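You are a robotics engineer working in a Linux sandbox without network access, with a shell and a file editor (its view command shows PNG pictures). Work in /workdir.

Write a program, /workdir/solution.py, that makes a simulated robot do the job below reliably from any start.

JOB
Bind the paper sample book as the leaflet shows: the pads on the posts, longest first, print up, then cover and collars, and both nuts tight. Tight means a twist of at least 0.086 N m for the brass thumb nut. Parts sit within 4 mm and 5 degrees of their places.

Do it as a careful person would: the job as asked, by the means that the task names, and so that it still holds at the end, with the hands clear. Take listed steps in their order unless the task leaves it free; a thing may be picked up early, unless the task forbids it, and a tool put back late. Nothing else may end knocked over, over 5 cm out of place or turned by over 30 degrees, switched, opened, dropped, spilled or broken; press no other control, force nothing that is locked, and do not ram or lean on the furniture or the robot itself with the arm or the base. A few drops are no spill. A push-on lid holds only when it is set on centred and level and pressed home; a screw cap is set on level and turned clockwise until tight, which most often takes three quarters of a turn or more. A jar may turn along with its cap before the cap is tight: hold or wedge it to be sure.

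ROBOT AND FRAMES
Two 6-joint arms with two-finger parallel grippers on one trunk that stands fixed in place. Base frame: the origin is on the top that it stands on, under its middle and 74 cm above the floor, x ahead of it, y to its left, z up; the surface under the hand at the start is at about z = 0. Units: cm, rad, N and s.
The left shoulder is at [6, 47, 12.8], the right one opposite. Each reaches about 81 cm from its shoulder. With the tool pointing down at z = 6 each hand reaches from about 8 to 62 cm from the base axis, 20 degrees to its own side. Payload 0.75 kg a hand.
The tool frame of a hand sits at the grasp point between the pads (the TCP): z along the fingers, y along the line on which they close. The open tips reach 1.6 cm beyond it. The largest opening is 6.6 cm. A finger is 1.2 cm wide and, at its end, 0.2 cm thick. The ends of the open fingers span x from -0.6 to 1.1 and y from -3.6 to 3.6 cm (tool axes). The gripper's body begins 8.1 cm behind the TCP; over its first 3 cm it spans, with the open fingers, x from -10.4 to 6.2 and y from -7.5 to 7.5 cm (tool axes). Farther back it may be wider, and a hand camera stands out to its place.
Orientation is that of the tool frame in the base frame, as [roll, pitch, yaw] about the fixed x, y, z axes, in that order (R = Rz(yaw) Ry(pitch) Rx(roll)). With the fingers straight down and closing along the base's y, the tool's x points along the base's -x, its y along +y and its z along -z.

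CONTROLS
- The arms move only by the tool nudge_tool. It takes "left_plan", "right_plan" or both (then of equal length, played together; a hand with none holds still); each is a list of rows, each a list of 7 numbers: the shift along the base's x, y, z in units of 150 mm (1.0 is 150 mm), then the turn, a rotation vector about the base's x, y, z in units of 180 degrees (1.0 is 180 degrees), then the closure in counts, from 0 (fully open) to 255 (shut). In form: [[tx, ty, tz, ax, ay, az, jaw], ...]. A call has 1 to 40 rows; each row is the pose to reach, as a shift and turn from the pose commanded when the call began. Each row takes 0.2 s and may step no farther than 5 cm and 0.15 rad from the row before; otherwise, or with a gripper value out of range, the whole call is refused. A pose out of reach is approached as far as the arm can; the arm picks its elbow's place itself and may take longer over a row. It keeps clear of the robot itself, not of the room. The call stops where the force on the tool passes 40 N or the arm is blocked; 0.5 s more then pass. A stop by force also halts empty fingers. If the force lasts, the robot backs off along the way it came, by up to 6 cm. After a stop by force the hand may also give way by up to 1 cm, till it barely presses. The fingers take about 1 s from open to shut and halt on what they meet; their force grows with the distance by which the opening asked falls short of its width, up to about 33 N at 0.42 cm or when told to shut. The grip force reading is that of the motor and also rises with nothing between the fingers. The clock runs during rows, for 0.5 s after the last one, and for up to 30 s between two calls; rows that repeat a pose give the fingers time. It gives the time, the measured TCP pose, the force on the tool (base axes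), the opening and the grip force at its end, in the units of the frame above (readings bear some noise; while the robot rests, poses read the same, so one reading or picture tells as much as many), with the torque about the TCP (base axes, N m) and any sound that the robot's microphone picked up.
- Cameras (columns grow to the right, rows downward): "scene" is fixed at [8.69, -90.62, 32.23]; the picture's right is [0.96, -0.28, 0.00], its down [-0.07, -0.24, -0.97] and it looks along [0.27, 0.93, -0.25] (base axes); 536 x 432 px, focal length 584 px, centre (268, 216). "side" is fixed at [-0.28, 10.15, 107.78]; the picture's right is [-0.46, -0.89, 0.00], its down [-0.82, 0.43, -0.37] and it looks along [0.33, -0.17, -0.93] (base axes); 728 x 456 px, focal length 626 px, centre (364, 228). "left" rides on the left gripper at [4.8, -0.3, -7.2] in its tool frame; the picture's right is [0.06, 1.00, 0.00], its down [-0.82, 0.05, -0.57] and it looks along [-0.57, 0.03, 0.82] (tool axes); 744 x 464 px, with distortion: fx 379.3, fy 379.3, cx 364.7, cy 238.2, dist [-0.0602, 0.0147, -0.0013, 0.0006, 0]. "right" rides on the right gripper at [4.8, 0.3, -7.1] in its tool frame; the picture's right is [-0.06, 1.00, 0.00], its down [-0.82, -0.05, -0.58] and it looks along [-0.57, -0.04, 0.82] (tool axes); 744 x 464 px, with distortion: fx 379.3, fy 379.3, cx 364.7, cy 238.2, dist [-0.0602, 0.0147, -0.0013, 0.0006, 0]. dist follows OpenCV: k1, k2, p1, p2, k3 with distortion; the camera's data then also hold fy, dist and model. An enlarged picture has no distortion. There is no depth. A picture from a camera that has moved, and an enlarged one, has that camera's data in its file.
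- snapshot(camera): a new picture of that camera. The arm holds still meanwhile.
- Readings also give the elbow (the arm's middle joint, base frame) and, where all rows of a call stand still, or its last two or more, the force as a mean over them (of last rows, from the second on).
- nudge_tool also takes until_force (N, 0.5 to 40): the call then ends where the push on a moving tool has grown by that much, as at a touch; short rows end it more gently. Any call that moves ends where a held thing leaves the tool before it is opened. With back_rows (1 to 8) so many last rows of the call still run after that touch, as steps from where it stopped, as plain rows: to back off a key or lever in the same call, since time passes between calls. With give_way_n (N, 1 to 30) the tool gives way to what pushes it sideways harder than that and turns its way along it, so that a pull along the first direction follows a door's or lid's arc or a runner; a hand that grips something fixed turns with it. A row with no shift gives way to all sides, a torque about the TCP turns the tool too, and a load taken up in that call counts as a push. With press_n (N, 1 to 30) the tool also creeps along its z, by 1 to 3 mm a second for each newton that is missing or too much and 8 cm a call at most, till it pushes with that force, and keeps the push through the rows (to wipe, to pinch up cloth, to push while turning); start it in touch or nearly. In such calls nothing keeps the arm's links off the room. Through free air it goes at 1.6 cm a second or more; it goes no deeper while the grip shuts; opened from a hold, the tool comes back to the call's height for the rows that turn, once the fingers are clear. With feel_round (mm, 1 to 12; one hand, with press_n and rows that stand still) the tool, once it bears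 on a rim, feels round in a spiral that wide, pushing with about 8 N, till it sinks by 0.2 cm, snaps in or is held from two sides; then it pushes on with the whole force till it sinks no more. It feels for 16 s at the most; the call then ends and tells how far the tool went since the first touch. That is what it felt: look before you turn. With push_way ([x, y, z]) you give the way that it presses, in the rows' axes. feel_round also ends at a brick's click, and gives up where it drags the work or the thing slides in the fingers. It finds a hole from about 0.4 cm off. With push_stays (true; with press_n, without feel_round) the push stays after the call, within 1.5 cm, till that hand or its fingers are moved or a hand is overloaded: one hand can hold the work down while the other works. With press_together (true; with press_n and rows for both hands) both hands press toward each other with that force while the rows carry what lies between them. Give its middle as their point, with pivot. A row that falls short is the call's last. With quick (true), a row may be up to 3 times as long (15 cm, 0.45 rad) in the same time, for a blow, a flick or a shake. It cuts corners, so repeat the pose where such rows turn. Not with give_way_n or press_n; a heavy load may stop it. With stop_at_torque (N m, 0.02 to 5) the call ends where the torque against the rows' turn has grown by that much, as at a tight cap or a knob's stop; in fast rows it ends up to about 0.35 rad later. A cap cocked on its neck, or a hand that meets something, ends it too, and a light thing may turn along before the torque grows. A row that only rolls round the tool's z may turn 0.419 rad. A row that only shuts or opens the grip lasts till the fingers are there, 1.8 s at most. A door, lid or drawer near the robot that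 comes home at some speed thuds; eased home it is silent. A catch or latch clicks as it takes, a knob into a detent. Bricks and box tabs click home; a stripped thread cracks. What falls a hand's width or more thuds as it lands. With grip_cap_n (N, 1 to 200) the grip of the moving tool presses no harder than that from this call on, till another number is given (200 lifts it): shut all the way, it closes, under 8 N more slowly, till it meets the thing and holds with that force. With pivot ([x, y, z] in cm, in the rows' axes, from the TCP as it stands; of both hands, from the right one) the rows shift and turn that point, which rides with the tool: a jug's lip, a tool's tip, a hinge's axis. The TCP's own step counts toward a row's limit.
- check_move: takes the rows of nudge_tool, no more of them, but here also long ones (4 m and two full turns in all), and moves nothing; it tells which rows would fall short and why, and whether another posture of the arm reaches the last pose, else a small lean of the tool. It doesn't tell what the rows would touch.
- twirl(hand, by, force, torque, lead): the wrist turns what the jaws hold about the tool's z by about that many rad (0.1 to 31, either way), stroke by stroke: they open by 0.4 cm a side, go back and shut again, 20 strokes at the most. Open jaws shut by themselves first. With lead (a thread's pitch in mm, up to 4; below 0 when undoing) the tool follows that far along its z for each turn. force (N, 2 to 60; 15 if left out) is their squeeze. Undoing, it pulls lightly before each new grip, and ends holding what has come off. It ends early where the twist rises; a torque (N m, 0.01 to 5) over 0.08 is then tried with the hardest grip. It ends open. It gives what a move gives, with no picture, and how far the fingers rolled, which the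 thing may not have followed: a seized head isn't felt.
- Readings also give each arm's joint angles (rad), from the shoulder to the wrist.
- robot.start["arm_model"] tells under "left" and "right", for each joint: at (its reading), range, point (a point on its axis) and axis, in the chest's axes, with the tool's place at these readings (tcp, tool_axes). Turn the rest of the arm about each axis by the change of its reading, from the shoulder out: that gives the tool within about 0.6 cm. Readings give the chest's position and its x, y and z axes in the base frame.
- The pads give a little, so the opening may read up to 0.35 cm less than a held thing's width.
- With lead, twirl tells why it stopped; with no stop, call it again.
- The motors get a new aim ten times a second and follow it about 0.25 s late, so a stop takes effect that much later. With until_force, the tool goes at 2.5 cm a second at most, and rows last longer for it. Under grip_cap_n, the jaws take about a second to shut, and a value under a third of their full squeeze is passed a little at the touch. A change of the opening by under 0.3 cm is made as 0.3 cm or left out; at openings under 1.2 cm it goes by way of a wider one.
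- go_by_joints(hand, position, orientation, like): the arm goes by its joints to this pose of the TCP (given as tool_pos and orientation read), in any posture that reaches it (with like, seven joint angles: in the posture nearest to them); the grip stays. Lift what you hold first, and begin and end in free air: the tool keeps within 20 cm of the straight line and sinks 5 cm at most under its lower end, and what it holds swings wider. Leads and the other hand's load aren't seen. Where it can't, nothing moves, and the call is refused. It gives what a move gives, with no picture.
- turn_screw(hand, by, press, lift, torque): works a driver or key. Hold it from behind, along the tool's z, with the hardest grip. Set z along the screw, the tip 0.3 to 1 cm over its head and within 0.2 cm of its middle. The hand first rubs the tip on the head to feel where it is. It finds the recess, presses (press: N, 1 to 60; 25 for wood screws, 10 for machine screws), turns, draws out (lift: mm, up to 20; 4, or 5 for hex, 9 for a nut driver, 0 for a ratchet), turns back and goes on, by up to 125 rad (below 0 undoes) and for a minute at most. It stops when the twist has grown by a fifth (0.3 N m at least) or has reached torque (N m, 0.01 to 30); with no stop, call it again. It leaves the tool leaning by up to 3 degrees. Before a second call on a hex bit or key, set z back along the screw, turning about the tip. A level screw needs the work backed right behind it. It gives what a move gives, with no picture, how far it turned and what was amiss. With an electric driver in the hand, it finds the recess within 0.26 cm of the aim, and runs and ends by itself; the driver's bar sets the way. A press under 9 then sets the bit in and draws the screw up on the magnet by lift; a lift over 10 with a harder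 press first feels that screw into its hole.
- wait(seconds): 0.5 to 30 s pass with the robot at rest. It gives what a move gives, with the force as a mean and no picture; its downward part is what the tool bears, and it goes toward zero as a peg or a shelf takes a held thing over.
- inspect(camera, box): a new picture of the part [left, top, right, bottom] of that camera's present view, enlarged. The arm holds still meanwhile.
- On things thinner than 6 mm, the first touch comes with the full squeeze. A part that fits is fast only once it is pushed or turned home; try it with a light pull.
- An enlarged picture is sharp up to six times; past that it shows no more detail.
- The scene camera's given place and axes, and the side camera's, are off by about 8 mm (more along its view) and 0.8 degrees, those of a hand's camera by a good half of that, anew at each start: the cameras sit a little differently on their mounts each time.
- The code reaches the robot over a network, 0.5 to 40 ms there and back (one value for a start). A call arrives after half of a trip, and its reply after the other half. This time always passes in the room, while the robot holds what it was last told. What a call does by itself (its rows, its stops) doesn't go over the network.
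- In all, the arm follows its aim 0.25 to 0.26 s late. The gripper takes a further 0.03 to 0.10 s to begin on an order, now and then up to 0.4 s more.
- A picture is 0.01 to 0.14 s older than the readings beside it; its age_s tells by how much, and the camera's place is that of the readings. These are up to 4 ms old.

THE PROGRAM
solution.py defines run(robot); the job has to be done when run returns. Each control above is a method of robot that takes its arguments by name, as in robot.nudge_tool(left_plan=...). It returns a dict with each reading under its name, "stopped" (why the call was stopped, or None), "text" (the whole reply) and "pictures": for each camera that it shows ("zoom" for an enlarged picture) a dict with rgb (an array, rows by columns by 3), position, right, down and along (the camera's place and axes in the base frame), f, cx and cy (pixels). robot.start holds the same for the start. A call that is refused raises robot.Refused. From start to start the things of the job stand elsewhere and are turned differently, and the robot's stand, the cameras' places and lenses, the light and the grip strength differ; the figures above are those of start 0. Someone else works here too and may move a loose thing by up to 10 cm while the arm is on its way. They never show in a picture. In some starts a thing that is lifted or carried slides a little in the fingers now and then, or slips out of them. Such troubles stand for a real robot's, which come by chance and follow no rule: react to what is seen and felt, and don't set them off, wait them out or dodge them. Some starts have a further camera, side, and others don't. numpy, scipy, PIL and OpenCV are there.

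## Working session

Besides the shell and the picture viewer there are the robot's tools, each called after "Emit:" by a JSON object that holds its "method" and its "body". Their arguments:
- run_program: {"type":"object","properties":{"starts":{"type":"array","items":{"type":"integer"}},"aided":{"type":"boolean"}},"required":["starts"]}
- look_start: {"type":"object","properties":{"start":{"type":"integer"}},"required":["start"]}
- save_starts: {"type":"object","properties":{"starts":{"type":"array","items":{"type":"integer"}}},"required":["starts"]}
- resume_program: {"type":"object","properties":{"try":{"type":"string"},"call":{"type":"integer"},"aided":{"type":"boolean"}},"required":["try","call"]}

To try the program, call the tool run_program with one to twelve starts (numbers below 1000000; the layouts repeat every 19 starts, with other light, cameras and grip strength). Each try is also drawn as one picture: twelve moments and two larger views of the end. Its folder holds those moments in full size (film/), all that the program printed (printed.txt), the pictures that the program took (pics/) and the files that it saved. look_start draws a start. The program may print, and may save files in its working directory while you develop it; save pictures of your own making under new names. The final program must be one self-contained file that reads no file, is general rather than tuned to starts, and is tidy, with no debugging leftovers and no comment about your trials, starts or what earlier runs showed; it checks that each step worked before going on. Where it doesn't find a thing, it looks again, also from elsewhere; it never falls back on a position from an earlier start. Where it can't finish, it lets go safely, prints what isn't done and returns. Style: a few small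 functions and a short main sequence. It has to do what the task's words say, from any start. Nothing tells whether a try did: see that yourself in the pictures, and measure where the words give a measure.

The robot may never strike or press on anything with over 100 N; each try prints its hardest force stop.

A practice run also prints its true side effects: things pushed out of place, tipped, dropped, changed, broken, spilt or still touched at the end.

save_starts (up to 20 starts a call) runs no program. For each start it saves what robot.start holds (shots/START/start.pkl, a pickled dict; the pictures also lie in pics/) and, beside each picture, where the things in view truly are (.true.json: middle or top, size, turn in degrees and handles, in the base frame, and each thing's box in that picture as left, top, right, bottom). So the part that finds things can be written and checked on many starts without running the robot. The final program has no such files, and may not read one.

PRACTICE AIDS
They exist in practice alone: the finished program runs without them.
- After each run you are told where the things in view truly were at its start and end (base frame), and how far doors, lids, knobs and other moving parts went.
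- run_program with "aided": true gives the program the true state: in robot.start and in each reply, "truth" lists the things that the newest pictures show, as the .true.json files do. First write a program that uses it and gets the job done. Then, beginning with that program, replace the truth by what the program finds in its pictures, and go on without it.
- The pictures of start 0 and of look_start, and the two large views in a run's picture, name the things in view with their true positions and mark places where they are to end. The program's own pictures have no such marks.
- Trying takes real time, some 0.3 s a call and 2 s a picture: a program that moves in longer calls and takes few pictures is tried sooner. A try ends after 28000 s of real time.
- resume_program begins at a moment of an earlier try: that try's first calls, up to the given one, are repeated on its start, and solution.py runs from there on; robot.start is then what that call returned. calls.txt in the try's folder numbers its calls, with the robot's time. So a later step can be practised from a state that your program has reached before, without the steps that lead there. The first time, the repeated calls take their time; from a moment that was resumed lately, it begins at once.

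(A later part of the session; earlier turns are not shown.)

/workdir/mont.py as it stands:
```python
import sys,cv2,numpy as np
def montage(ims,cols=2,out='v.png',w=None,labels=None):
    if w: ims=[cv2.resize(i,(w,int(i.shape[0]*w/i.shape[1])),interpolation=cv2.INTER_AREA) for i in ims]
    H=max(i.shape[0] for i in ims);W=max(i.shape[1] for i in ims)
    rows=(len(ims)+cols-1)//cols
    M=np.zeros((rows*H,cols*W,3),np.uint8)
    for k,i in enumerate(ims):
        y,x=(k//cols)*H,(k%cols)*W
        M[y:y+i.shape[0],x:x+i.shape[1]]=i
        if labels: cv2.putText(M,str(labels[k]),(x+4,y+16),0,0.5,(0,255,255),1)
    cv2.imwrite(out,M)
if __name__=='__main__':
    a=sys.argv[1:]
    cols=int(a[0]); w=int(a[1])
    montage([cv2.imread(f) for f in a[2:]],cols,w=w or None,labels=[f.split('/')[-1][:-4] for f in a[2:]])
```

Emit:
{"method": "run_program", "body": {"starts": [176,177,178,179,180,181,182,183,184,185,186,187]}}

```text
start 176: the program ran to its end; ended at 1576 s after 871 calls; force stops 0; side effects: none; picture: runs/044_start176/film.png
truly, at the start (base frame, cm): black sample pad middle [27.6, -28.5, 1.7], turned -79.0 degrees; purple sample pad middle [28.6, 52.0, 1.7], turned -91.0 degrees; blue sample pad middle [28.2, 34.8, 1.7], turned -91.0 degrees; teal sample pad middle [24.3, -11.6, 1.7], turned -79.0 degrees; green sample pad middle [28.4, 43.4, 1.7], turned -91.0 degrees; yellow sample pad middle [22.7, -3.2, 1.7], turned -79.0 degrees; orange sample pad middle [25.9, -20.1, 1.7], turned -79.0 degrees; red sample pad middle [27.9, 26.2, 1.7], turned -91.0 degrees; pink sample pad middle [45.5, 31.4, 1.7], turned -100.0 degrees; leather cover middle [44.0, 23.0, 1.7], turned -100.0 degrees; steel collar middle [54.8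, -16.3, 0.3], turned 153.0 degrees; steel collar middle [45.9, -35.0, 0.3], turned -146.0 degrees; brass thumb nut middle [48.7, 13.7, 0.6], turned -32.0 degrees; brass thumb nut middle [50.8, -23.9, 0.6], turned 81.0 degrees; back board middle [31.3, 10.0, 4.4], turned -90.0 degrees; ribbed rest middle [25.1, -15.9, 0.7], turned -79.0 degrees
truly, at the end (base frame, cm): black sample pad middle [31.7, 10.0, 1.3], turned -90.0 degrees; purple sample pad middle [32.5, 9.8, 1.9], turned -89.0 degrees; blue sample pad middle [33.3, 9.8, 2.5], turned -89.0 degrees; teal sample pad middle [34.0, 10.1, 3.1], turned -90.0 degrees; green sample pad middle [34.7, 10.1, 3.7], turned -90.0 degrees; yellow sample pad middle [35.5, 10.1, 4.3], turned -90.0 degrees; orange sample pad middle [36.2, 10.0, 4.9], turned -90.0 degrees; red sample pad middle [37.0, 10.1, 5.5], turned -90.0 degrees; pink sample pad middle [37.7, 10.1, 6.1], turned -90.0 degrees; leather cover middle [38.5, 10.1, 6.6], turned -91.0 degrees; steel collar middle [40.5, 11.9, 7.2], turned -163.0 degrees; steel collar middle [40.6, 8.3, 7.1], turned -133.0 degrees; brass thumb nut middle [40.5, 11.8, 8.0], turned -123.0 degrees; brass thumb nut middle [40.5, 8.2, 8.0], turned 166.0 degrees; ribbed rest middle [28.3, 39.1, 0.7], turned -91.0 degrees; ribbed rest middle [44.8, 27.2, 0.7], turned -100.0 degrees
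cover: stopped in row 5 (left hand): the held thing left the tool; the commanded pose is now the measured one
nut: it is not where it was seen
The book is bound.

start 177: the program ran to its end; ended at 1410 s after 775 calls; force stops 0; side effects: none; picture: runs/044_start177/film.png
truly, at the start (base frame, cm): black sample pad middle [29.2, -27.1, 1.7], turned -65.0 degrees; purple sample pad middle [28.6, 50.4, 1.7], turned -97.0 degrees; blue sample pad middle [26.5, 33.4, 1.7], turned -97.0 degrees; teal sample pad middle [21.9, -11.5, 1.7], turned -65.0 degrees; green sample pad middle [27.5, 41.9, 1.7], turned -97.0 degrees; yellow sample pad middle [18.3, -3.7, 1.7], turned -65.0 degrees; orange sample pad middle [25.5, -19.3, 1.7], turned -65.0 degrees; red sample pad middle [25.4, 24.8, 1.7], turned -97.0 degrees; pink sample pad middle [44.9, 27.9, 1.7], turned -57.0 degrees; leather cover middle [49.6, 20.7, 1.7], turned -57.0 degrees; steel collar middle [38.6, -10.6, 0.3], turned 171.0 degrees; steel collar middle [38.6, -0.1, 0.3], turned 6.0 degrees; brass thumb nut middle [48.7, 7.8, 0.6], turned -162.0 degrees; brass thumb nut middle [49.1, -10.1, 1.4], turned -40.0 degrees; ribbed rest middle [23.7, -15.4, 0.7], turned -65.0 degrees; peg board middle [48.2, -6.8, 0.7], turned -89.0 degrees
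truly, at the end (base frame, cm): black sample pad middle [31.7, 10.0, 1.3], turned -90.0 degrees; purple sample pad middle [32.5, 10.0, 1.9], turned -90.0 degrees; blue sample pad middle [33.2, 10.1, 2.5], turned -91.0 degrees; teal sample pad middle [34.0, 10.0, 3.1], turned -91.0 degrees; green sample pad middle [34.8, 10.1, 3.7], turned -91.0 degrees; yellow sample pad middle [35.5, 10.1, 4.3], turned -91.0 degrees; orange sample pad middle [36.3, 10.1, 4.9], turned -91.0 degrees; red sample pad middle [37.0, 10.1, 5.5], turned -91.0 degrees; pink sample pad middle [37.7, 10.1, 6.1], turned -91.0 degrees; leather cover middle [38.5, 10.1, 6.6], turned -91.0 degrees; steel collar middle [40.5, 11.8, 7.2], turned -117.0 degrees; steel collar middle [40.5, 8.2, 7.1], turned 31.0 degrees; brass thumb nut middle [40.6, 11.8, 8.0], turned 154.0 degrees; brass thumb nut middle [40.5, 8.2, 8.0], turned -78.0 degrees; ribbed rest middle [27.0, 37.7, 0.7], turned -97.0 degrees; ribbed rest middle [23.7, -15.4, 0.7], turned -65.0 degrees
blue pad: stopped in row 1 (left hand): the held thing left the tool; the commanded pose is now the measured one
The book is bound.

start 178: the program ran to its end; ended at 1603 s after 851 calls; force stops 0; side effects: none; picture: runs/044_start178/film.png
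truly, at the start (base frame, cm): black sample pad middle [28.2, -51.5, 1.7], turned -98.0 degrees; purple sample pad middle [15.2, 29.8, 1.7], turned -76.0 degrees; blue sample pad middle [19.2, 13.1, 1.7], turned -76.0 degrees; teal sample pad middle [30.5, -34.5, 1.7], turned -98.0 degrees; green sample pad middle [17.2, 21.5, 1.7], turned -76.0 degrees; yellow sample pad middle [31.7, -26.0, 1.7], turned -98.0 degrees; orange sample pad middle [29.4, -43.0, 1.7], turned -98.0 degrees; red sample pad middle [21.2, 4.8, 1.7], turned -76.0 degrees; pink sample pad middle [44.9, 16.8, 1.7], turned -107.0 degrees; leather cover middle [42.3, 8.6, 1.7], turned -107.0 degrees; steel collar middle [21.1, -25.4, 0.3], turned -178.0 degrees; steel collar middle [52.8, -28.6, 0.3], turned 144.0 degrees; brass thumb nut middle [41.3, -26.2, 0.6], turned -142.0 degrees; brass thumb nut middle [51.8, -23.4, 0.6], turned -60.0 degrees; back board middle [31.3, -10.0, 4.4], turned -90.0 degrees; ribbed rest middle [43.6, 12.7, 0.7], turned -107.0 degrees
truly, at the end (base frame, cm): black sample pad middle [31.7, -10.0, 1.3], turned -90.0 degrees; purple sample pad middle [32.4, -9.9, 1.9], turned -90.0 degrees; blue sample pad middle [33.2, -10.0, 2.5], turned -90.0 degrees; teal sample pad middle [33.9, -10.0, 3.1], turned -90.0 degrees; green sample pad middle [34.7, -10.0, 3.7], turned -90.0 degrees; yellow sample pad middle [35.4, -10.0, 4.3], turned -90.0 degrees; orange sample pad middle [36.2, -10.0, 4.9], turned -90.0 degrees; red sample pad middle [36.9, -10.0, 5.5], turned -90.0 degrees; pink sample pad middle [37.7, -10.0, 6.1], turned -90.0 degrees; leather cover middle [38.5, -10.0, 6.6], turned -91.0 degrees; steel collar middle [40.5, -11.8, 7.2], turned 165.0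 degrees; steel collar middle [40.5, -8.2, 7.1], turned 151.0 degrees; brass thumb nut middle [40.5, -11.8, 8.0], turned 171.0 degrees; brass thumb nut middle [40.5, -8.2, 8.0], turned 78.0 degrees; ribbed rest middle [30.0, -38.7, 0.7], turned -98.0 degrees; peg board middle [47.0, -32.0, 0.7], turned -90.0 degrees
green pad: stopped in row 6 (left hand): the held thing left the tool; the commanded pose is now the measured one
green pad: stopped in row 4 (right hand): the held thing left the tool; the commanded pose is now the measured one
The book is bound.

start 179: the program ran to its end; ended at 1436 s after 782 calls; force stops 0; side effects: none; picture: runs/044_start179/film.png
truly, at the start (base frame, cm): black sample pad middle [26.3, -52.3, 1.7], turned -103.0 degrees; purple sample pad middle [27.2, 29.3, 1.7], turned -89.0 degrees; blue sample pad middle [27.5, 12.1, 1.7], turned -89.0 degrees; teal sample pad middle [30.1, -35.5, 1.7], turned -103.0 degrees; green sample pad middle [27.3, 20.7, 1.7], turned -89.0 degrees; yellow sample pad middle [32.0, -27.1, 1.7], turned -103.0 degrees; orange sample pad middle [28.2, -43.9, 1.7], turned -103.0 degrees; red sample pad middle [27.6, 3.5, 1.7], turned -89.0 degrees; pink sample pad middle [47.4, 16.0, 1.7], turned -114.0 degrees; leather cover middle [43.9, 8.1, 1.7], turned -114.0 degrees; steel collar middle [55.2, -40.3, 0.3], turned 179.0 degrees; steel collar middle [35.0, -2.2, 0.3], turned -100.0 degrees; brass thumb nut middle [40.9, -37.3, 0.6], turned 61.0 degrees; brass thumb nut middle [40.2, -18.0, 0.6], turned -42.0 degrees; back board middle [31.3, -10.0, 4.4], turned -90.0 degrees; ribbed rest middle [27.4, 16.4, 0.7], turned -89.0 degrees
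truly, at the end (base frame, cm): black sample pad middle [31.7, -10.0, 1.3], turned -90.0 degrees; purple sample pad middle [32.4, -10.1, 1.9], turned -90.0 degrees; blue sample pad middle [33.2, -10.0, 2.5], turned -90.0 degrees; teal sample pad middle [34.0, -10.0, 3.1], turned -90.0 degrees; green sample pad middle [34.7, -10.0, 3.7], turned -90.0 degrees; yellow sample pad middle [35.5, -10.0, 4.3], turned -90.0 degrees; orange sample pad middle [36.2, -10.0, 4.9], turned -90.0 degrees; red sample pad middle [37.0, -10.0, 5.5], turned -90.0 degrees; pink sample pad middle [37.7, -10.0, 6.1], turned -91.0 degrees; leather cover middle [38.5, -10.0, 6.6], turned -91.0 degrees; steel collar middle [40.6, -8.2, 7.1], turned 176.0 degrees; steel collar middle [40.6, -11.8, 7.1], turned 154.0 degrees; brass thumb nut middle [40.5, -8.2, 8.0], turned -20.0 degrees; brass thumb nut middle [40.5, -11.8, 8.0], turned 175.0 degrees; ribbed rest middle [29.1, -39.7, 0.7], turned -103.0 degrees; peg board middle [47.0, -32.0, 0.7], turned -90.0 degrees
The book is bound.

start 180: the program ran to its end; ended at 1440 s after 782 calls; force stops 0; side effects: none; picture: runs/044_start180/film.png
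truly, at the start (base frame, cm): black sample pad middle [24.9, -29.6, 1.7], turned -97.0 degrees; purple sample pad middle [24.8, 48.0, 1.7], turned -88.0 degrees; blue sample pad middle [25.5, 30.8, 1.7], turned -88.0 degrees; teal sample pad middle [26.9, -12.5, 1.7], turned -97.0 degrees; green sample pad middle [25.2, 39.4, 1.7], turned -88.0 degrees; yellow sample pad middle [27.9, -4.0, 1.7], turned -97.0 degrees; orange sample pad middle [25.9, -21.1, 1.7], turned -97.0 degrees; red sample pad middle [25.8, 22.3, 1.7], turned -88.0 degrees; pink sample pad middle [45.9, 35.6, 1.7], turned -102.0 degrees; leather cover middle [44.2, 27.2, 1.7], turned -102.0 degrees; steel collar middle [38.1, -31.3, 0.3], turned 58.0 degrees; steel collar middle [48.5, 7.7, 0.3], turned -34.0 degrees; brass thumb nut middle [43.0, -25.5, 0.6], turned -162.0 degrees; brass thumb nut middle [32.9, 3.3, 0.6], turned 54.0 degrees; back board middle [31.3, 10.0, 4.4], turned -90.0 degrees; peg board middle [47.0, -12.0, 0.7], turned -90.0 degrees
truly, at the end (base frame, cm): black sample pad middle [31.7, 10.0, 1.3], turned -90.0 degrees; purple sample pad middle [32.5, 10.0, 1.9], turned -89.0 degrees; blue sample pad middle [33.2, 10.2, 2.5], turned -91.0 degrees; teal sample pad middle [34.0, 10.2, 3.1], turned -91.0 degrees; green sample pad middle [34.7, 10.1, 3.7], turned -90.0 degrees; yellow sample pad middle [35.5, 10.1, 4.3], turned -90.0 degrees; orange sample pad middle [36.2, 10.1, 4.9], turned -90.0 degrees; red sample pad middle [37.0, 10.2, 5.5], turned -91.0 degrees; pink sample pad middle [37.7, 10.1, 6.1], turned -89.0 degrees; leather cover middle [38.4, 10.1, 6.6], turned -90.0 degrees; steel collar middle [40.5, 8.3, 7.1], turned 83.0 degrees; steel collar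 middle [40.5, 11.9, 7.2], turned 19.0 degrees; brass thumb nut middle [40.5, 8.2, 8.0], turned -156.0 degrees; brass thumb nut middle [40.5, 11.8, 8.0], turned -80.0 degrees; ribbed rest middle [25.3, 35.1, 0.7], turned -88.0 degrees; ribbed rest middle [45.0, 31.4, 0.7], turned -102.0 degrees
nut: it is not where it was seen
The book is bound.

start 181: the program ran to its end; ended at 1312 s after 682 calls; force stops 0; side effects: none; picture: runs/044_start181/film.png
truly, at the start (base frame, cm): black sample pad middle [29.7, -47.5, 1.7], turned -92.0 degrees; purple sample pad middle [25.6, 38.4, 1.7], turned -85.0 degrees; blue sample pad middle [27.1, 21.3, 1.7], turned -85.0 degrees; teal sample pad middle [30.3, -30.3, 1.7], turned -92.0 degrees; green sample pad middle [26.3, 29.8, 1.7], turned -85.0 degrees; yellow sample pad middle [30.6, -21.7, 1.7], turned -92.0 degrees; orange sample pad middle [30.0, -38.9, 1.7], turned -92.0 degrees; red sample pad middle [27.8, 12.7, 1.7], turned -85.0 degrees; pink sample pad middle [47.5, 23.7, 1.7], turned -106.0 degrees; leather cover middle [45.2, 15.4, 1.7], turned -106.0 degrees; steel collar middle [48.2, -1.9, 0.3], turned 160.0 degrees; steel collar middle [38.5, 8.2, 0.3], turned -104.0 degrees; brass thumb nut middle [50.4, -10.3, 0.6], turned -175.0 degrees; brass thumb nut middle [23.7, -12.4, 0.6], turned -66.0 degrees; ribbed rest middle [30.2, -34.6, 0.7], turned -92.0 degrees; peg board middle [47.0, -27.0, 0.7], turned -90.0 degrees
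truly, at the end (base frame, cm): black sample pad middle [31.7, -5.0, 1.3], turned -90.0 degrees; purple sample pad middle [32.4, -5.0, 1.9], turned -90.0 degrees; blue sample pad middle [33.1, -5.0, 2.5], turned -90.0 degrees; teal sample pad middle [34.0, -5.0, 3.1], turned -90.0 degrees; green sample pad middle [34.6, -4.9, 3.7], turned -91.0 degrees; yellow sample pad middle [35.4, -4.9, 4.3], turned -91.0 degrees; orange sample pad middle [36.2, -5.0, 4.9], turned -90.0 degrees; red sample pad middle [36.9, -5.1, 5.5], turned -90.0 degrees; pink sample pad middle [37.7, -5.0, 6.1], turned -90.0 degrees; leather cover middle [38.5, -5.0, 6.6], turned -91.0 degrees; steel collar middle [40.5, -3.1, 7.1], turned -119.0 degrees; steel collar middle [40.5, -6.8, 7.1], turned 166.0 degrees; brass thumb nut middle [40.5, -3.2, 8.0], turned -53.0 degrees; brass thumb nut middle [40.5, -6.8, 8.0], turned 146.0 degrees; ribbed rest middle [30.2, -34.5, 0.7], turned -92.0 degrees; ribbed rest middle [26.7, 25.5, 0.7], turned -85.0 degrees
The book is bound.

start 182: the program ran to its end; ended at 1430 s after 806 calls; force stops 0; side effects: none; picture: runs/044_start182/film.png
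truly, at the start (base frame, cm): black sample pad middle [26.8, -29.0, 1.7], turned -104.0 degrees; purple sample pad middle [28.7, 50.6, 1.7], turned -86.0 degrees; blue sample pad middle [30.0, 33.4, 1.7], turned -86.0 degrees; teal sample pad middle [31.1, -12.3, 1.7], turned -104.0 degrees; green sample pad middle [29.3, 42.0, 1.7], turned -86.0 degrees; yellow sample pad middle [33.2, -4.0, 1.7], turned -104.0 degrees; orange sample pad middle [28.9, -20.6, 1.7], turned -104.0 degrees; red sample pad middle [30.7, 24.9, 1.7], turned -86.0 degrees; pink sample pad middle [46.9, 32.3, 1.7], turned -74.0 degrees; leather cover middle [49.2, 24.1, 1.7], turned -74.0 degrees; steel collar middle [46.4, -30.0, 0.3], turned -79.0 degrees; steel collar middle [51.9, -17.5, 0.3], turned 12.0 degrees; brass thumb nut middle [41.8, -23.5, 0.6], turned -178.0 degrees; brass thumb nut middle [47.5, 5.5, 0.6], turned -68.0 degrees; back board middle [31.3, 10.0, 4.4], turned -90.0 degrees; peg board middle [47.0, -12.0, 0.7], turned -90.0 degrees
truly, at the end (base frame, cm): black sample pad middle [31.7, 10.0, 1.3], turned -90.0 degrees; purple sample pad middle [32.4, 10.1, 1.9], turned -90.0 degrees; blue sample pad middle [33.2, 10.1, 2.5], turned -90.0 degrees; teal sample pad middle [34.0, 10.2, 3.1], turned -91.0 degrees; green sample pad middle [34.7, 10.0, 3.7], turned -90.0 degrees; yellow sample pad middle [35.5, 10.2, 4.3], turned -91.0 degrees; orange sample pad middle [36.3, 10.2, 4.9], turned -91.0 degrees; red sample pad middle [37.0, 10.0, 5.5], turned -89.0 degrees; pink sample pad middle [37.8, 10.2, 6.1], turned -92.0 degrees; leather cover middle [38.4, 10.0, 6.6], turned -90.0 degrees; steel collar middle [40.5, 8.3, 7.1], turned -67.0 degrees; steel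 collar middle [40.5, 11.9, 7.2], turned 47.0 degrees; brass thumb nut middle [40.5, 8.2, 8.0], turned 155.0 degrees; brass thumb nut middle [40.5, 11.8, 8.0], turned -58.0 degrees; ribbed rest middle [29.7, 37.7, 0.7], turned -86.0 degrees; ribbed rest middle [48.0, 28.2, 0.7], turned -74.0 degrees
The book is bound.

start 183: the program ran to its end; ended at 1357 s after 746 calls; force stops 0; side effects: none; picture: runs/044_start183/film.png
truly, at the start (base frame, cm): black sample pad middle [24.6, -27.1, 1.7], turned -104.0 degrees; purple sample pad middle [33.3, 50.2, 1.7], turned -104.0 degrees; blue sample pad middle [29.2, 33.5, 1.7], turned -104.0 degrees; teal sample pad middle [28.8, -10.4, 1.7], turned -104.0 degrees; green sample pad middle [31.3, 41.9, 1.7], turned -104.0 degrees; yellow sample pad middle [30.9, -2.1, 1.7], turned -104.0 degrees; orange sample pad middle [26.7, -18.7, 1.7], turned -104.0 degrees; red sample pad middle [27.1, 25.2, 1.7], turned -104.0 degrees; pink sample pad middle [44.9, 36.8, 1.7], turned -95.0 degrees; leather cover middle [44.1, 28.2, 1.7], turned -95.0 degrees; steel collar middle [48.7, -30.1, 0.3], turned -28.0 degrees; steel collar middle [46.1, 1.7, 0.3], turned 104.0 degrees; brass thumb nut middle [51.9, -25.4, 0.6], turned 143.0 degrees; brass thumb nut middle [47.7, 9.9, 0.6], turned -141.0 degrees; back board middle [31.3, 10.0, 4.4], turned -90.0 degrees; peg board middle [47.0, -12.0, 0.7], turned -90.0 degrees
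truly, at the end (base frame, cm): black sample pad middle [31.7, 10.0, 1.3], turned -90.0 degrees; purple sample pad middle [32.4, 10.1, 1.9], turned -90.0 degrees; blue sample pad middle [33.2, 10.0, 2.5], turned -90.0 degrees; teal sample pad middle [34.0, 10.0, 3.1], turned -89.0 degrees; green sample pad middle [34.8, 10.0, 3.7], turned -89.0 degrees; yellow sample pad middle [35.5, 10.0, 4.3], turned -90.0 degrees; orange sample pad middle [36.2, 10.0, 4.9], turned -89.0 degrees; red sample pad middle [37.0, 10.0, 5.5], turned -89.0 degrees; pink sample pad middle [37.7, 9.9, 6.1], turned -89.0 degrees; leather cover middle [38.4, 10.1, 6.6], turned -91.0 degrees; steel collar middle [40.5, 8.3, 7.1], turned -16.0 degrees; steel collar middle [40.5, 11.9, 7.1], turned 108.0 degrees; brass thumb nut middle [40.5, 8.2, 8.0], turned 108.0 degrees; brass thumb nut middle [40.5, 11.8, 8.0], turned -110.0 degrees; ribbed rest middle [30.2, 37.7, 0.7], turned -104.0 degrees; ribbed rest middle [44.5, 32.5, 0.7], turned -95.0 degrees
nut: it is not where it was seen
The book is bound.

start 184: the program ran to its end; ended at 1428 s after 790 calls; force stops 0; side effects: none; picture: runs/044_start184/film.png
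truly, at the start (base frame, cm): black sample pad middle [17.9, -29.0, 1.7], turned -102.0 degrees; purple sample pad middle [25.0, 48.9, 1.7], turned -104.0 degrees; blue sample pad middle [20.9, 32.2, 1.7], turned -104.0 degrees; teal sample pad middle [21.4, -12.2, 1.7], turned -102.0 degrees; green sample pad middle [22.9, 40.5, 1.7], turned -104.0 degrees; yellow sample pad middle [23.2, -3.8, 1.7], turned -102.0 degrees; orange sample pad middle [19.7, -20.6, 1.7], turned -102.0 degrees; red sample pad middle [18.9, 23.8, 1.7], turned -104.0 degrees; pink sample pad middle [47.5, 38.8, 1.7], turned -110.0 degrees; leather cover middle [44.5, 30.7, 1.7], turned -110.0 degrees; steel collar middle [45.4, 20.6, 0.3], turned 37.0 degrees; steel collar middle [55.1, -24.0, 0.3], turned -133.0 degrees; brass thumb nut middle [36.8, -23.1, 0.6], turned -117.0 degrees; brass thumb nut middle [33.9, -17.3, 0.6], turned -140.0 degrees; back board middle [31.3, 10.0, 4.4], turned -90.0 degrees; ribbed rest middle [20.6, -16.4, 0.7], turned -102.0 degrees
truly, at the end (base frame, cm): black sample pad middle [31.7, 10.1, 1.3], turned -90.0 degrees; purple sample pad middle [32.5, 9.8, 1.9], turned -89.0 degrees; blue sample pad middle [33.2, 9.9, 2.5], turned -90.0 degrees; teal sample pad middle [34.0, 10.1, 3.1], turned -91.0 degrees; green sample pad middle [34.7, 10.1, 3.7], turned -91.0 degrees; yellow sample pad middle [35.5, 10.1, 4.3], turned -90.0 degrees; orange sample pad middle [36.2, 10.1, 4.9], turned -90.0 degrees; red sample pad middle [36.9, 10.1, 5.5], turned -90.0 degrees; pink sample pad middle [37.7, 10.1, 6.1], turned -90.0 degrees; leather cover middle [38.4, 10.1, 6.6], turned -91.0 degrees; steel collar middle [40.5, 11.8, 7.1], turned 50.0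 degrees; steel collar middle [40.6, 8.3, 7.1], turned -82.0 degrees; brass thumb nut middle [40.5, 8.2, 8.0], turned -162.0 degrees; brass thumb nut middle [40.5, 11.8, 8.0], turned -172.0 degrees; ribbed rest middle [21.9, 36.4, 0.7], turned -104.0 degrees; ribbed rest middle [46.0, 34.7, 0.7], turned -110.0 degrees
yellow pad: stopped in row 6 (left hand): the held thing left the tool; the commanded pose is now the measured one
cover: stopped in row 6 (left hand): the held thing left the tool; the commanded pose is now the measured one
The book is bound.

start 185: the program ran to its end; ended at 1461 s after 793 calls; force stops 1, the hardest at 46 N; side effects: none; picture: runs/044_start185/film.png
truly, at the start (base frame, cm): black sample pad middle [27.5, -39.7, 1.7], turned -96.0 degrees; purple sample pad middle [23.9, 36.8, 1.7], turned -72.0 degrees; blue sample pad middle [29.1, 20.4, 1.7], turned -72.0 degrees; teal sample pad middle [29.4, -22.6, 1.7], turned -96.0 degrees; green sample pad middle [26.5, 28.6, 1.7], turned -72.0 degrees; yellow sample pad middle [30.3, -14.1, 1.7], turned -96.0 degrees; orange sample pad middle [28.5, -31.2, 1.7], turned -96.0 degrees; red sample pad middle [31.7, 12.2, 1.7], turned -72.0 degrees; pink sample pad middle [44.6, 20.7, 1.7], turned -95.0 degrees; leather cover middle [43.9, 12.1, 1.7], turned -95.0 degrees; steel collar middle [43.1, -8.8, 0.3], turned 44.0 degrees; steel collar middle [52.1, 6.3, 0.3], turned 34.0 degrees; brass thumb nut middle [27.3, -7.4, 0.6], turned -165.0 degrees; brass thumb nut middle [35.0, -6.6, 0.6], turned 114.0 degrees; back board middle [31.3, 0.0, 4.4], turned -90.0 degrees; ribbed rest middle [44.3, 16.4, 0.7], turned -95.0 degrees
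truly, at the end (base frame, cm): black sample pad middle [31.7, 0.0, 1.3], turned -90.0 degrees; purple sample pad middle [32.4, 0.0, 1.9], turned -90.0 degrees; blue sample pad middle [33.2, -0.1, 2.5], turned -90.0 degrees; teal sample pad middle [33.9, -0.2, 3.1], turned -89.0 degrees; green sample pad middle [34.7, -0.2, 3.7], turned -89.0 degrees; yellow sample pad middle [35.4, -0.1, 4.3], turned -90.0 degrees; orange sample pad middle [36.2, -0.1, 4.9], turned -90.0 degrees; red sample pad middle [37.0, -0.1, 5.5], turned -90.0 degrees; pink sample pad middle [37.7, 0.0, 6.1], turned -91.0 degrees; leather cover middle [38.5, 0.0, 6.6], turned -91.0 degrees; steel collar middle [40.6, -1.8, 7.2], turned 51.0 degrees; steel collar middle [40.6, 1.8, 7.1], turned 46.0 degrees; brass thumb nut middle [40.5, 1.8, 8.0], turned 54.0 degrees; brass thumb nut middle [40.5, -1.8, 8.0], turned -19.0 degrees; ribbed rest middle [29.0, -26.8, 0.7], turned -96.0 degrees; ribbed rest middle [27.8, 24.5, 0.7], turned -72.0 degrees
nut: stopped in row 2 (right hand): the force on the tool passed its limit at 46 N (the readings are from after the stop); the commanded pose is now the measured one
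The book is bound.

start 186: the program ran to its end; ended at 1326 s after 731 calls; force stops 0; side effects: none; picture: runs/044_start186/film.png
truly, at the start (base frame, cm): black sample pad middle [29.9, -42.5, 1.7], turned -98.0 degrees; purple sample pad middle [25.8, 37.8, 1.7], turned -109.0 degrees; blue sample pad middle [20.1, 21.5, 1.7], turned -109.0 degrees; teal sample pad middle [32.3, -25.5, 1.7], turned -98.0 degrees; green sample pad middle [23.0, 29.7, 1.7], turned -109.0 degrees; yellow sample pad middle [33.5, -16.9, 1.7], turned -98.0 degrees; orange sample pad middle [31.1, -34.0, 1.7], turned -98.0 degrees; red sample pad middle [17.3, 13.4, 1.7], turned -109.0 degrees; pink sample pad middle [41.7, 24.8, 1.7], turned -97.0 degrees; leather cover middle [40.6, 16.3, 1.7], turned -97.0 degrees; steel collar middle [53.5, -36.6, 0.3], turned -66.0 degrees; steel collar middle [48.4, 0.6, 0.3], turned 144.0 degrees; brass thumb nut middle [40.0, -32.4, 0.6], turned 32.0 degrees; brass thumb nut middle [20.5, -28.6, 0.6], turned 115.0 degrees; reply card pack middle [67.0, 45.0, 4.5], turned -83.0 degrees; ribbed rest middle [31.7, -29.7, 0.7], turned -98.0 degrees
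truly, at the end (base frame, cm): black sample pad middle [31.6, 0.1, 1.3], turned -90.0 degrees; purple sample pad middle [32.4, -0.1, 1.9], turned -89.0 degrees; blue sample pad middle [33.1, 0.0, 2.5], turned -89.0 degrees; teal sample pad middle [33.9, -0.2, 3.1], turned -88.0 degrees; green sample pad middle [34.7, -0.2, 3.7], turned -88.0 degrees; yellow sample pad middle [35.3, 0.1, 4.3], turned -90.0 degrees; orange sample pad middle [36.1, 0.1, 4.9], turned -90.0 degrees; red sample pad middle [36.9, 0.1, 5.5], turned -90.0 degrees; pink sample pad middle [37.6, 0.2, 6.1], turned -91.0 degrees; leather cover middle [38.4, 0.2, 6.6], turned -91.0 degrees; steel collar middle [40.5, -1.7, 7.2], turned -125.0 degrees; steel collar middle [40.5, 1.9, 7.1], turned 80.0 degrees; brass thumb nut middle [40.5, -1.7, 8.0], turned -21.0 degrees; brass thumb nut middle [40.5, 1.9, 8.0], turned 89.0 degrees; ribbed rest middle [31.7, -29.7, 0.7], turned -98.0 degrees; ribbed rest middle [21.6, 25.6, 0.7], turned -109.0 degrees
The book is bound.

start 187: the program ran to its end; ended at 1402 s after 782 calls; force stops 0; side effects: none; picture: runs/044_start187/film.png
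truly, at the start (base frame, cm): black sample pad middle [24.6, -32.5, 1.7], turned -98.0 degrees; purple sample pad middle [23.8, 48.0, 1.7], turned -102.0 degrees; blue sample pad middle [20.3, 31.2, 1.7], turned -102.0 degrees; teal sample pad middle [26.9, -15.5, 1.7], turned -98.0 degrees; green sample pad middle [22.0, 39.6, 1.7], turned -102.0 degrees; yellow sample pad middle [28.1, -7.0, 1.7], turned -98.0 degrees; orange sample pad middle [25.8, -24.0, 1.7], turned -98.0 degrees; red sample pad middle [18.6, 22.8, 1.7], turned -102.0 degrees; pink sample pad middle [43.3, 40.5, 1.7], turned -52.0 degrees; leather cover middle [48.6, 33.6, 1.7], turned -52.0 degrees; steel collar middle [29.0, 0.7, 0.3], turned 0.0 degrees; steel collar middle [36.2, 19.3, 0.3], turned 177.0 degrees; brass thumb nut middle [32.6, 21.0, 0.6], turned -113.0 degrees; brass thumb nut middle [49.1, 11.4, 0.6], turned 179.0 degrees; ribbed rest middle [26.3, -19.8, 0.7], turned -98.0 degrees; peg board middle [47.0, -12.0, 0.7], turned -90.0 degrees
truly, at the end (base frame, cm): black sample pad middle [31.7, 10.0, 1.3], turned -90.0 degrees; purple sample pad middle [32.5, 10.0, 1.9], turned -90.0 degrees; blue sample pad middle [33.2, 10.0, 2.5], turned -90.0 degrees; teal sample pad middle [33.9, 10.1, 3.1], turned -91.0 degrees; green sample pad middle [34.7, 10.1, 3.7], turned -90.0 degrees; yellow sample pad middle [35.4, 10.1, 4.3], turned -90.0 degrees; orange sample pad middle [36.2, 10.0, 4.9], turned -90.0 degrees; red sample pad middle [37.0, 10.0, 5.5], turned -90.0 degrees; pink sample pad middle [37.7, 10.1, 6.1], turned -92.0 degrees; leather cover middle [38.4, 10.1, 6.6], turned -91.0 degrees; steel collar middle [40.5, 8.2, 7.1], turned 21.0 degrees; steel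 collar middle [40.5, 11.8, 7.1], turned -168.0 degrees; brass thumb nut middle [40.5, 11.8, 8.0], turned -159.0 degrees; brass thumb nut middle [40.5, 8.2, 8.0], turned -111.0 degrees; ribbed rest middle [21.2, 35.4, 0.7], turned -102.0 degrees; ribbed rest middle [46.0, 37.0, 0.7], turned -53.0 degrees
blue pad: stopped in row 6 (left hand): the held thing left the tool; the commanded pose is now the measured one
green pad: it has turned in the fingers
The book is bound.
```

View /workdir/runs/044_start185/film.png

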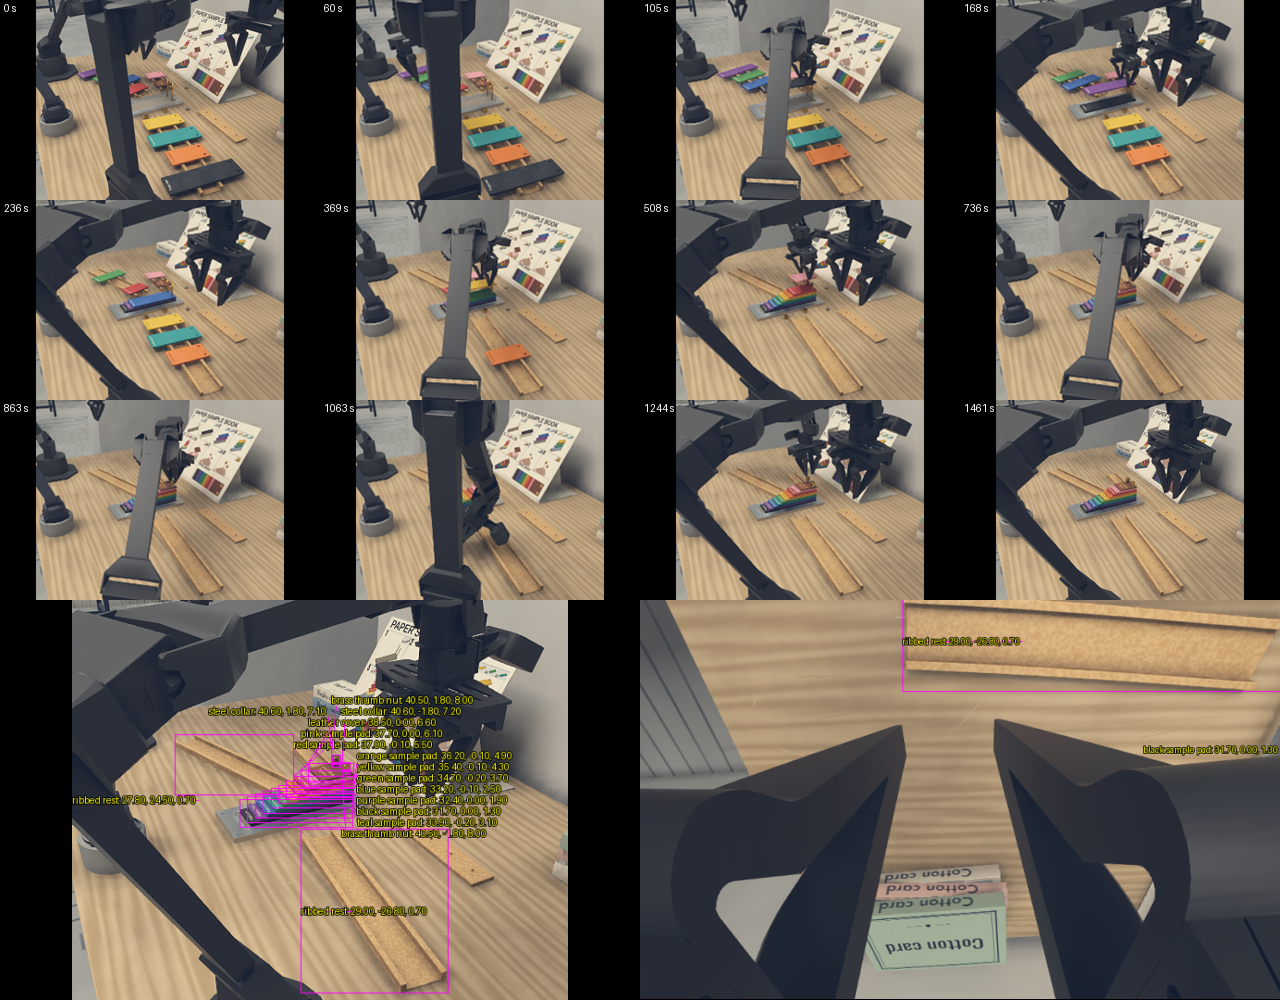

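```bash
cd /workdir && ls runs/044_start185 && ls runs/044_start185/pics | wc -l && grep -n -i "limit\|stopped" runs/044_start185/calls.txt | head; head -5 runs/044_start185/calls.txt | cut -c1-300
```

```text
calls.txt
film
film.png
pics
printed.txt
solution.py
304
1 4.6 s nudge_tool
2 5.4 s go_by_joints
3 7.5 s nudge_tool
4 8.2 s go_by_joints
5 10.2 s nudge_tool
```

```bash
cd /workdir && grep -n "go_by_joints" runs/044_start185/calls.txt | tr '\n' ';' ; echo; ls runs/044_start185/pics | grep png | tail -70 | tr '\n' ' '; cat dev/trace.py | head -80
```

```text
2:2 5.4 s go_by_joints;4:4 8.2 s go_by_joints;522:522 939.7 s go_by_joints;539:539 964.4 s go_by_joints;551:551 976.0 s go_by_joints;604:604 1068.6 s go_by_joints;760:760 1422.2 s go_by_joints;772:772 1436.6 s go_by_joints;784:784 1447.6 s go_by_joints;
421_zoom.png 427_zoom.png 430_zoom.png 438_zoom.png 444_zoom.png 447_zoom.png 450_zoom.png 452_zoom.png 458_zoom.png 462_zoom.png 479_zoom.png 485_zoom.png 488_zoom.png 491_zoom.png 493_zoom.png 499_zoom.png 502_zoom.png 512_zoom.png 517_zoom.png 529_zoom.png 534_zoom.png 540_zoom.png 545_zoom.png 551_zoom.png 571_zoom.png 583_zoom.png 601_zoom.png 616_zoom.png 619_zoom.png 621_zoom.png 628_zoom.png 639_zoom.png 642_zoom.png 644_zoom.png 651_zoom.png 664_left.png 666_left.png 668_left.png 670_left.png 672_left.png 674_left.png 676_left.png 678_left.png 681_right.png 683_right.png 685_right.png 687_right.png 689_right.png 692_right.png 694_right.png 696_right.png 699_zoom.png 702_zoom.png 704_zoom.png 710_zoom.png 720_zoom.png 725_zoom.png 728_zoom.png 736_zoom.png 739_zoom.png 753_zoom.png 759_zoom.png 780_zoom.png 785_zoom.png 801_zoom.png 806_zoom.png 812_zoom.png 817_zoom.png 829_zoom.png 841_zoom.png 
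import functools, os
T0=[None]
def fmt(g): return '%s %s'%((g[:3]*10).round(1),np.degrees(g[3:]).round(1))
TRACE=[]
def say(*a):
    TRACE.append('[%d] '%(T0[0].n if T0[0] else 0)+' '.join(str(x) for x in a))
FITS=[]
def dump(name,v,fits):
    FITS.append(dict(n=T0[0].n,name=name,side=v.arm.side,errors=v.arm.errors.copy(),lens=v.arm.lens,table=v.arm.wood,guess=[f.guess for f in fits],pose=[f.pose for f in fits]))
    im=v.rgb[...,::-1].copy()
    for f in fits:
        for p,h,s in zip(v.pixels(apply(f.pose,f.points)),f.hits,f.shown):
            if s: cv2.circle(im,tuple(np.int32(np.clip(p,-999,9999)*16)),18,(0,255,0) if h else (0,0,255),-1,cv2.LINE_AA,4)
    cv2.imwrite('d%04d_%s.jpg'%(T0[0].n,name.replace(' ','')),im)
LAST=[None]
_fit=Fit.__init__
def fit_init(s,view,parts,guess,*a,**k):
    _fit(s,view,parts,guess,*a,**k);s.guess=guess;LAST[0]=s
Fit.__init__=fit_init
def wrap(owner,name,after):
    f=owner[name] if isinstance(owner,dict) else getattr(owner,name)
    @functools.wraps(f)
    def g(*a,**k):
        try: r=f(*a,**k)
        except Mishap as e:
            after(e,*a,**k);raise
        after(r,*a,**k);return r
    if isinstance(owner,dict): owner[name]=g
    else: setattr(owner,name,g)
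def fitnote(tag,ok,part_name):
    f=LAST[0];say(' ',tag,'ok' if ok else 'BAD','%.2f'%f.share,fmt(gap(f.guess,f.pose)),'at',f.pose[:3,3].round(2));dump(part_name+'_'+tag,f.view,[f])
def located(r,part,view,guess,held=False):
    if r: LAST[0]=r
    LAST[0].guess=guess;fitnote('held' if held else 'fit',r is not None,part.name)
wrap(globals(),'locate',located)
def ex(r,part,view,*a):
    if r: LAST[0]=r;fitnote('examine%d'%getattr(part,'tipped',0),True,part.name)
    else: say('  examine none');dump(part.name+'_none',view,[])
wrap(Round,'examine',ex)
G=globals()
wrap(G,'find_posts',lambda r,*a:fitnote('posts',r is not None,'post'))
def planned(r,bench,part):
    if r is None or isinstance(r,Mishap): return say('PLAN FAIL',part.name,part.place[:3,3].round(1))
    arm,src,f,l,tg,direct=r
    say('PLAN',part.name,arm.side,'from',src[:3,3].round(1),np.degrees(heading(src)).round(),'tilt',np.degrees(np.arccos(-f[2,2])).round(),'to',tg[:3,3].round(1),np.degrees(heading(tg)).round(),direct)
wrap(G,'plan',planned)
wrap(Arm,'settle',lambda r,a,fr,goal:say('  settle',fmt(gap(goal,a.tool@fr))))
wrap(Arm,'wipe',lambda r,a,s:say('  wipe',s.round(1),r,a.tool[:3,3].round(2),a.reply[a.side+'_wrist_force']))
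wrap(G,'search_sheet',lambda r,V,n:say('SEARCH',n,r is not None and (r[:3,3].round(1),np.degrees(heading(r)).round(),np.degrees(np.arccos(r[2,2])).round())))
wrap(Arm,'press',lambda r,a,goal,*x:say('  press',fmt(gap(goal,a.tool)),a.reply[a.side+'_wrist_force']))
wrap(Arm,'sink',lambda r,a,fr,h:say('  sink %.2f'%((a.tool@fr)[2,3]-h),a.tool[:3,3].round(2),a.reply[a.side+'_wrist_force']))
wrap(Arm,'hover',lambda r,a,g,h:say('  hover',fmt(gap(g,a.tool))))
wrap(G,'drag',lambda r,b,p:say('DRAG',r))
wrap(Arm,'grip',lambda r,a,j,**k:say('  grip',j,a.opening,a.tool[:3,3].round(2)) if j==SHUT else None)
wrap(Arm,'twist',lambda r,a:say('  twist',r if isinstance(r,Mishap) else round(r,3),'q5 %.2f'%a.q[5]))
wrap(Arm,'roll',lambda r,a,x,**k:say('  roll',a.q[5].round(2),a.tool[:3,3].round(2),a.reply[a.side+'_wrist_force'],a.reply[a.side+'_moment'],'STOP'*(r is True)))
_survey=survey
def survey(arms):
    T0[0].note('pic',what='survey');r=_survey(arms)
    T0[0].note('cal',cal=[(a.errors.copy(),a.lens) for a in arms],places=dict(r[0]));T0[0].note('pic',what='work');return r
_fetch=fetch
def fetch(bench,part):
    if part.place is None and (SEEN[-1:] and KEPT[0]!=len(SEEN) or part.is_round and getattr(part,'new',True)) and KEPT[1]<14:
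        KEPT[0]=len(SEEN);KEPT[1]+=1;keep(T0[0],bench=bench,seats=list(part.seats),name=part.name)
    part.new=False
    return _fetch(bench,part)
KEPT=[0,0]
MOVES=[]
_move=Arm.move
def move(a,goal,*x,**k):
    q0,c0=a.q,a.command;_move(a,goal,*x,**k)
    MOVES.append((T0[0].n,*gap(a.true(a.posture(goal))[0],a.tool),goal[2,3],*(a.q-q0),*(a.command-a.q),*abs(a.chain(a.q)[1][2,1:3]),a.q[2],a.side=='left',*(c0-q0)))
Arm.move=move
_print=print
SEEN=[]
def print(*a):
    say('PRINT',*a);t=' '.join(a)[:75];SEEN.append(t)
    if SEEN.count(t)<=2: _print('[%d]'%T0[0].n,t)
    if SEEN[-6:]==[t]*6: raise KeyboardInterrupt('stuck')
```

```bash
cd /workdir && sed -n 575,612p runs/044_start185/calls.txt | tr '\n' ';'; ls runs/044_start185/film; cd runs/044_start185; python ../../mont.py 3 520 pics/616_zoom.png pics/619_zoom.png pics/621_zoom.png pics/628_zoom.png pics/639_zoom.png pics/642_zoom.png pics/644_zoom.png pics/651_zoom.png pics/699_zoom.png; ls; cat pics/651_zoom.json
```

```text
575 1020.9 s nudge_tool;576 1022.2 s nudge_tool;577 1023.7 s nudge_tool;578 1025.2 s nudge_tool;579 1026.6 s nudge_tool;580 1028.3 s nudge_tool;581 1030.0 s nudge_tool;582 1031.5 s nudge_tool;583 1036.3 s nudge_tool;584 1036.3 s inspect;585 1042.2 s nudge_tool;586 1043.9 s nudge_tool;587 1043.9 s inspect;588 1045.7 s nudge_tool;589 1045.7 s inspect;590 1047.0 s nudge_tool;591 1048.5 s nudge_tool;592 1050.1 s nudge_tool;593 1051.4 s nudge_tool;594 1053.1 s nudge_tool;595 1054.9 s nudge_tool;596 1054.9 s inspect;597 1060.0 s nudge_tool;598 1061.3 s nudge_tool;599 1062.7 s nudge_tool;600 1064.2 s nudge_tool;601 1065.7 s nudge_tool;602 1067.0 s nudge_tool;603 1067.8 s nudge_tool;604 1068.6 s go_by_joints;605 1070.7 s nudge_tool;606 1074.6 s nudge_tool;607 1076.8 s nudge_tool;608 1076.8 s snapshot;609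 1079.7 s nudge_tool;610 1079.7 s snapshot;611 1082.3 s nudge_tool;612 1082.3 s snapshot;00_0s.png
01_60s.png
02_105s.png
03_168s.png
04_236s.png
05_369s.png
06_508s.png
07_736s.png
08_863s.png
09_1063s.png
10_1244s.png
11_1461s.png
calls.txt
film
film.png
pics
printed.txt
solution.py
v.png
{"position": [9.39, -14.22, 7.88], "right": [0.6838, 0.7296, -0.0082], "down": [0.2044, -0.1807, 0.9621], "along": [0.7004, -0.6596, -0.2727], "f": 1112.9, "cx": 392.4, "cy": 462.2, "age_s": 0.034}
```

View /workdir/runs/044_start185/v.png

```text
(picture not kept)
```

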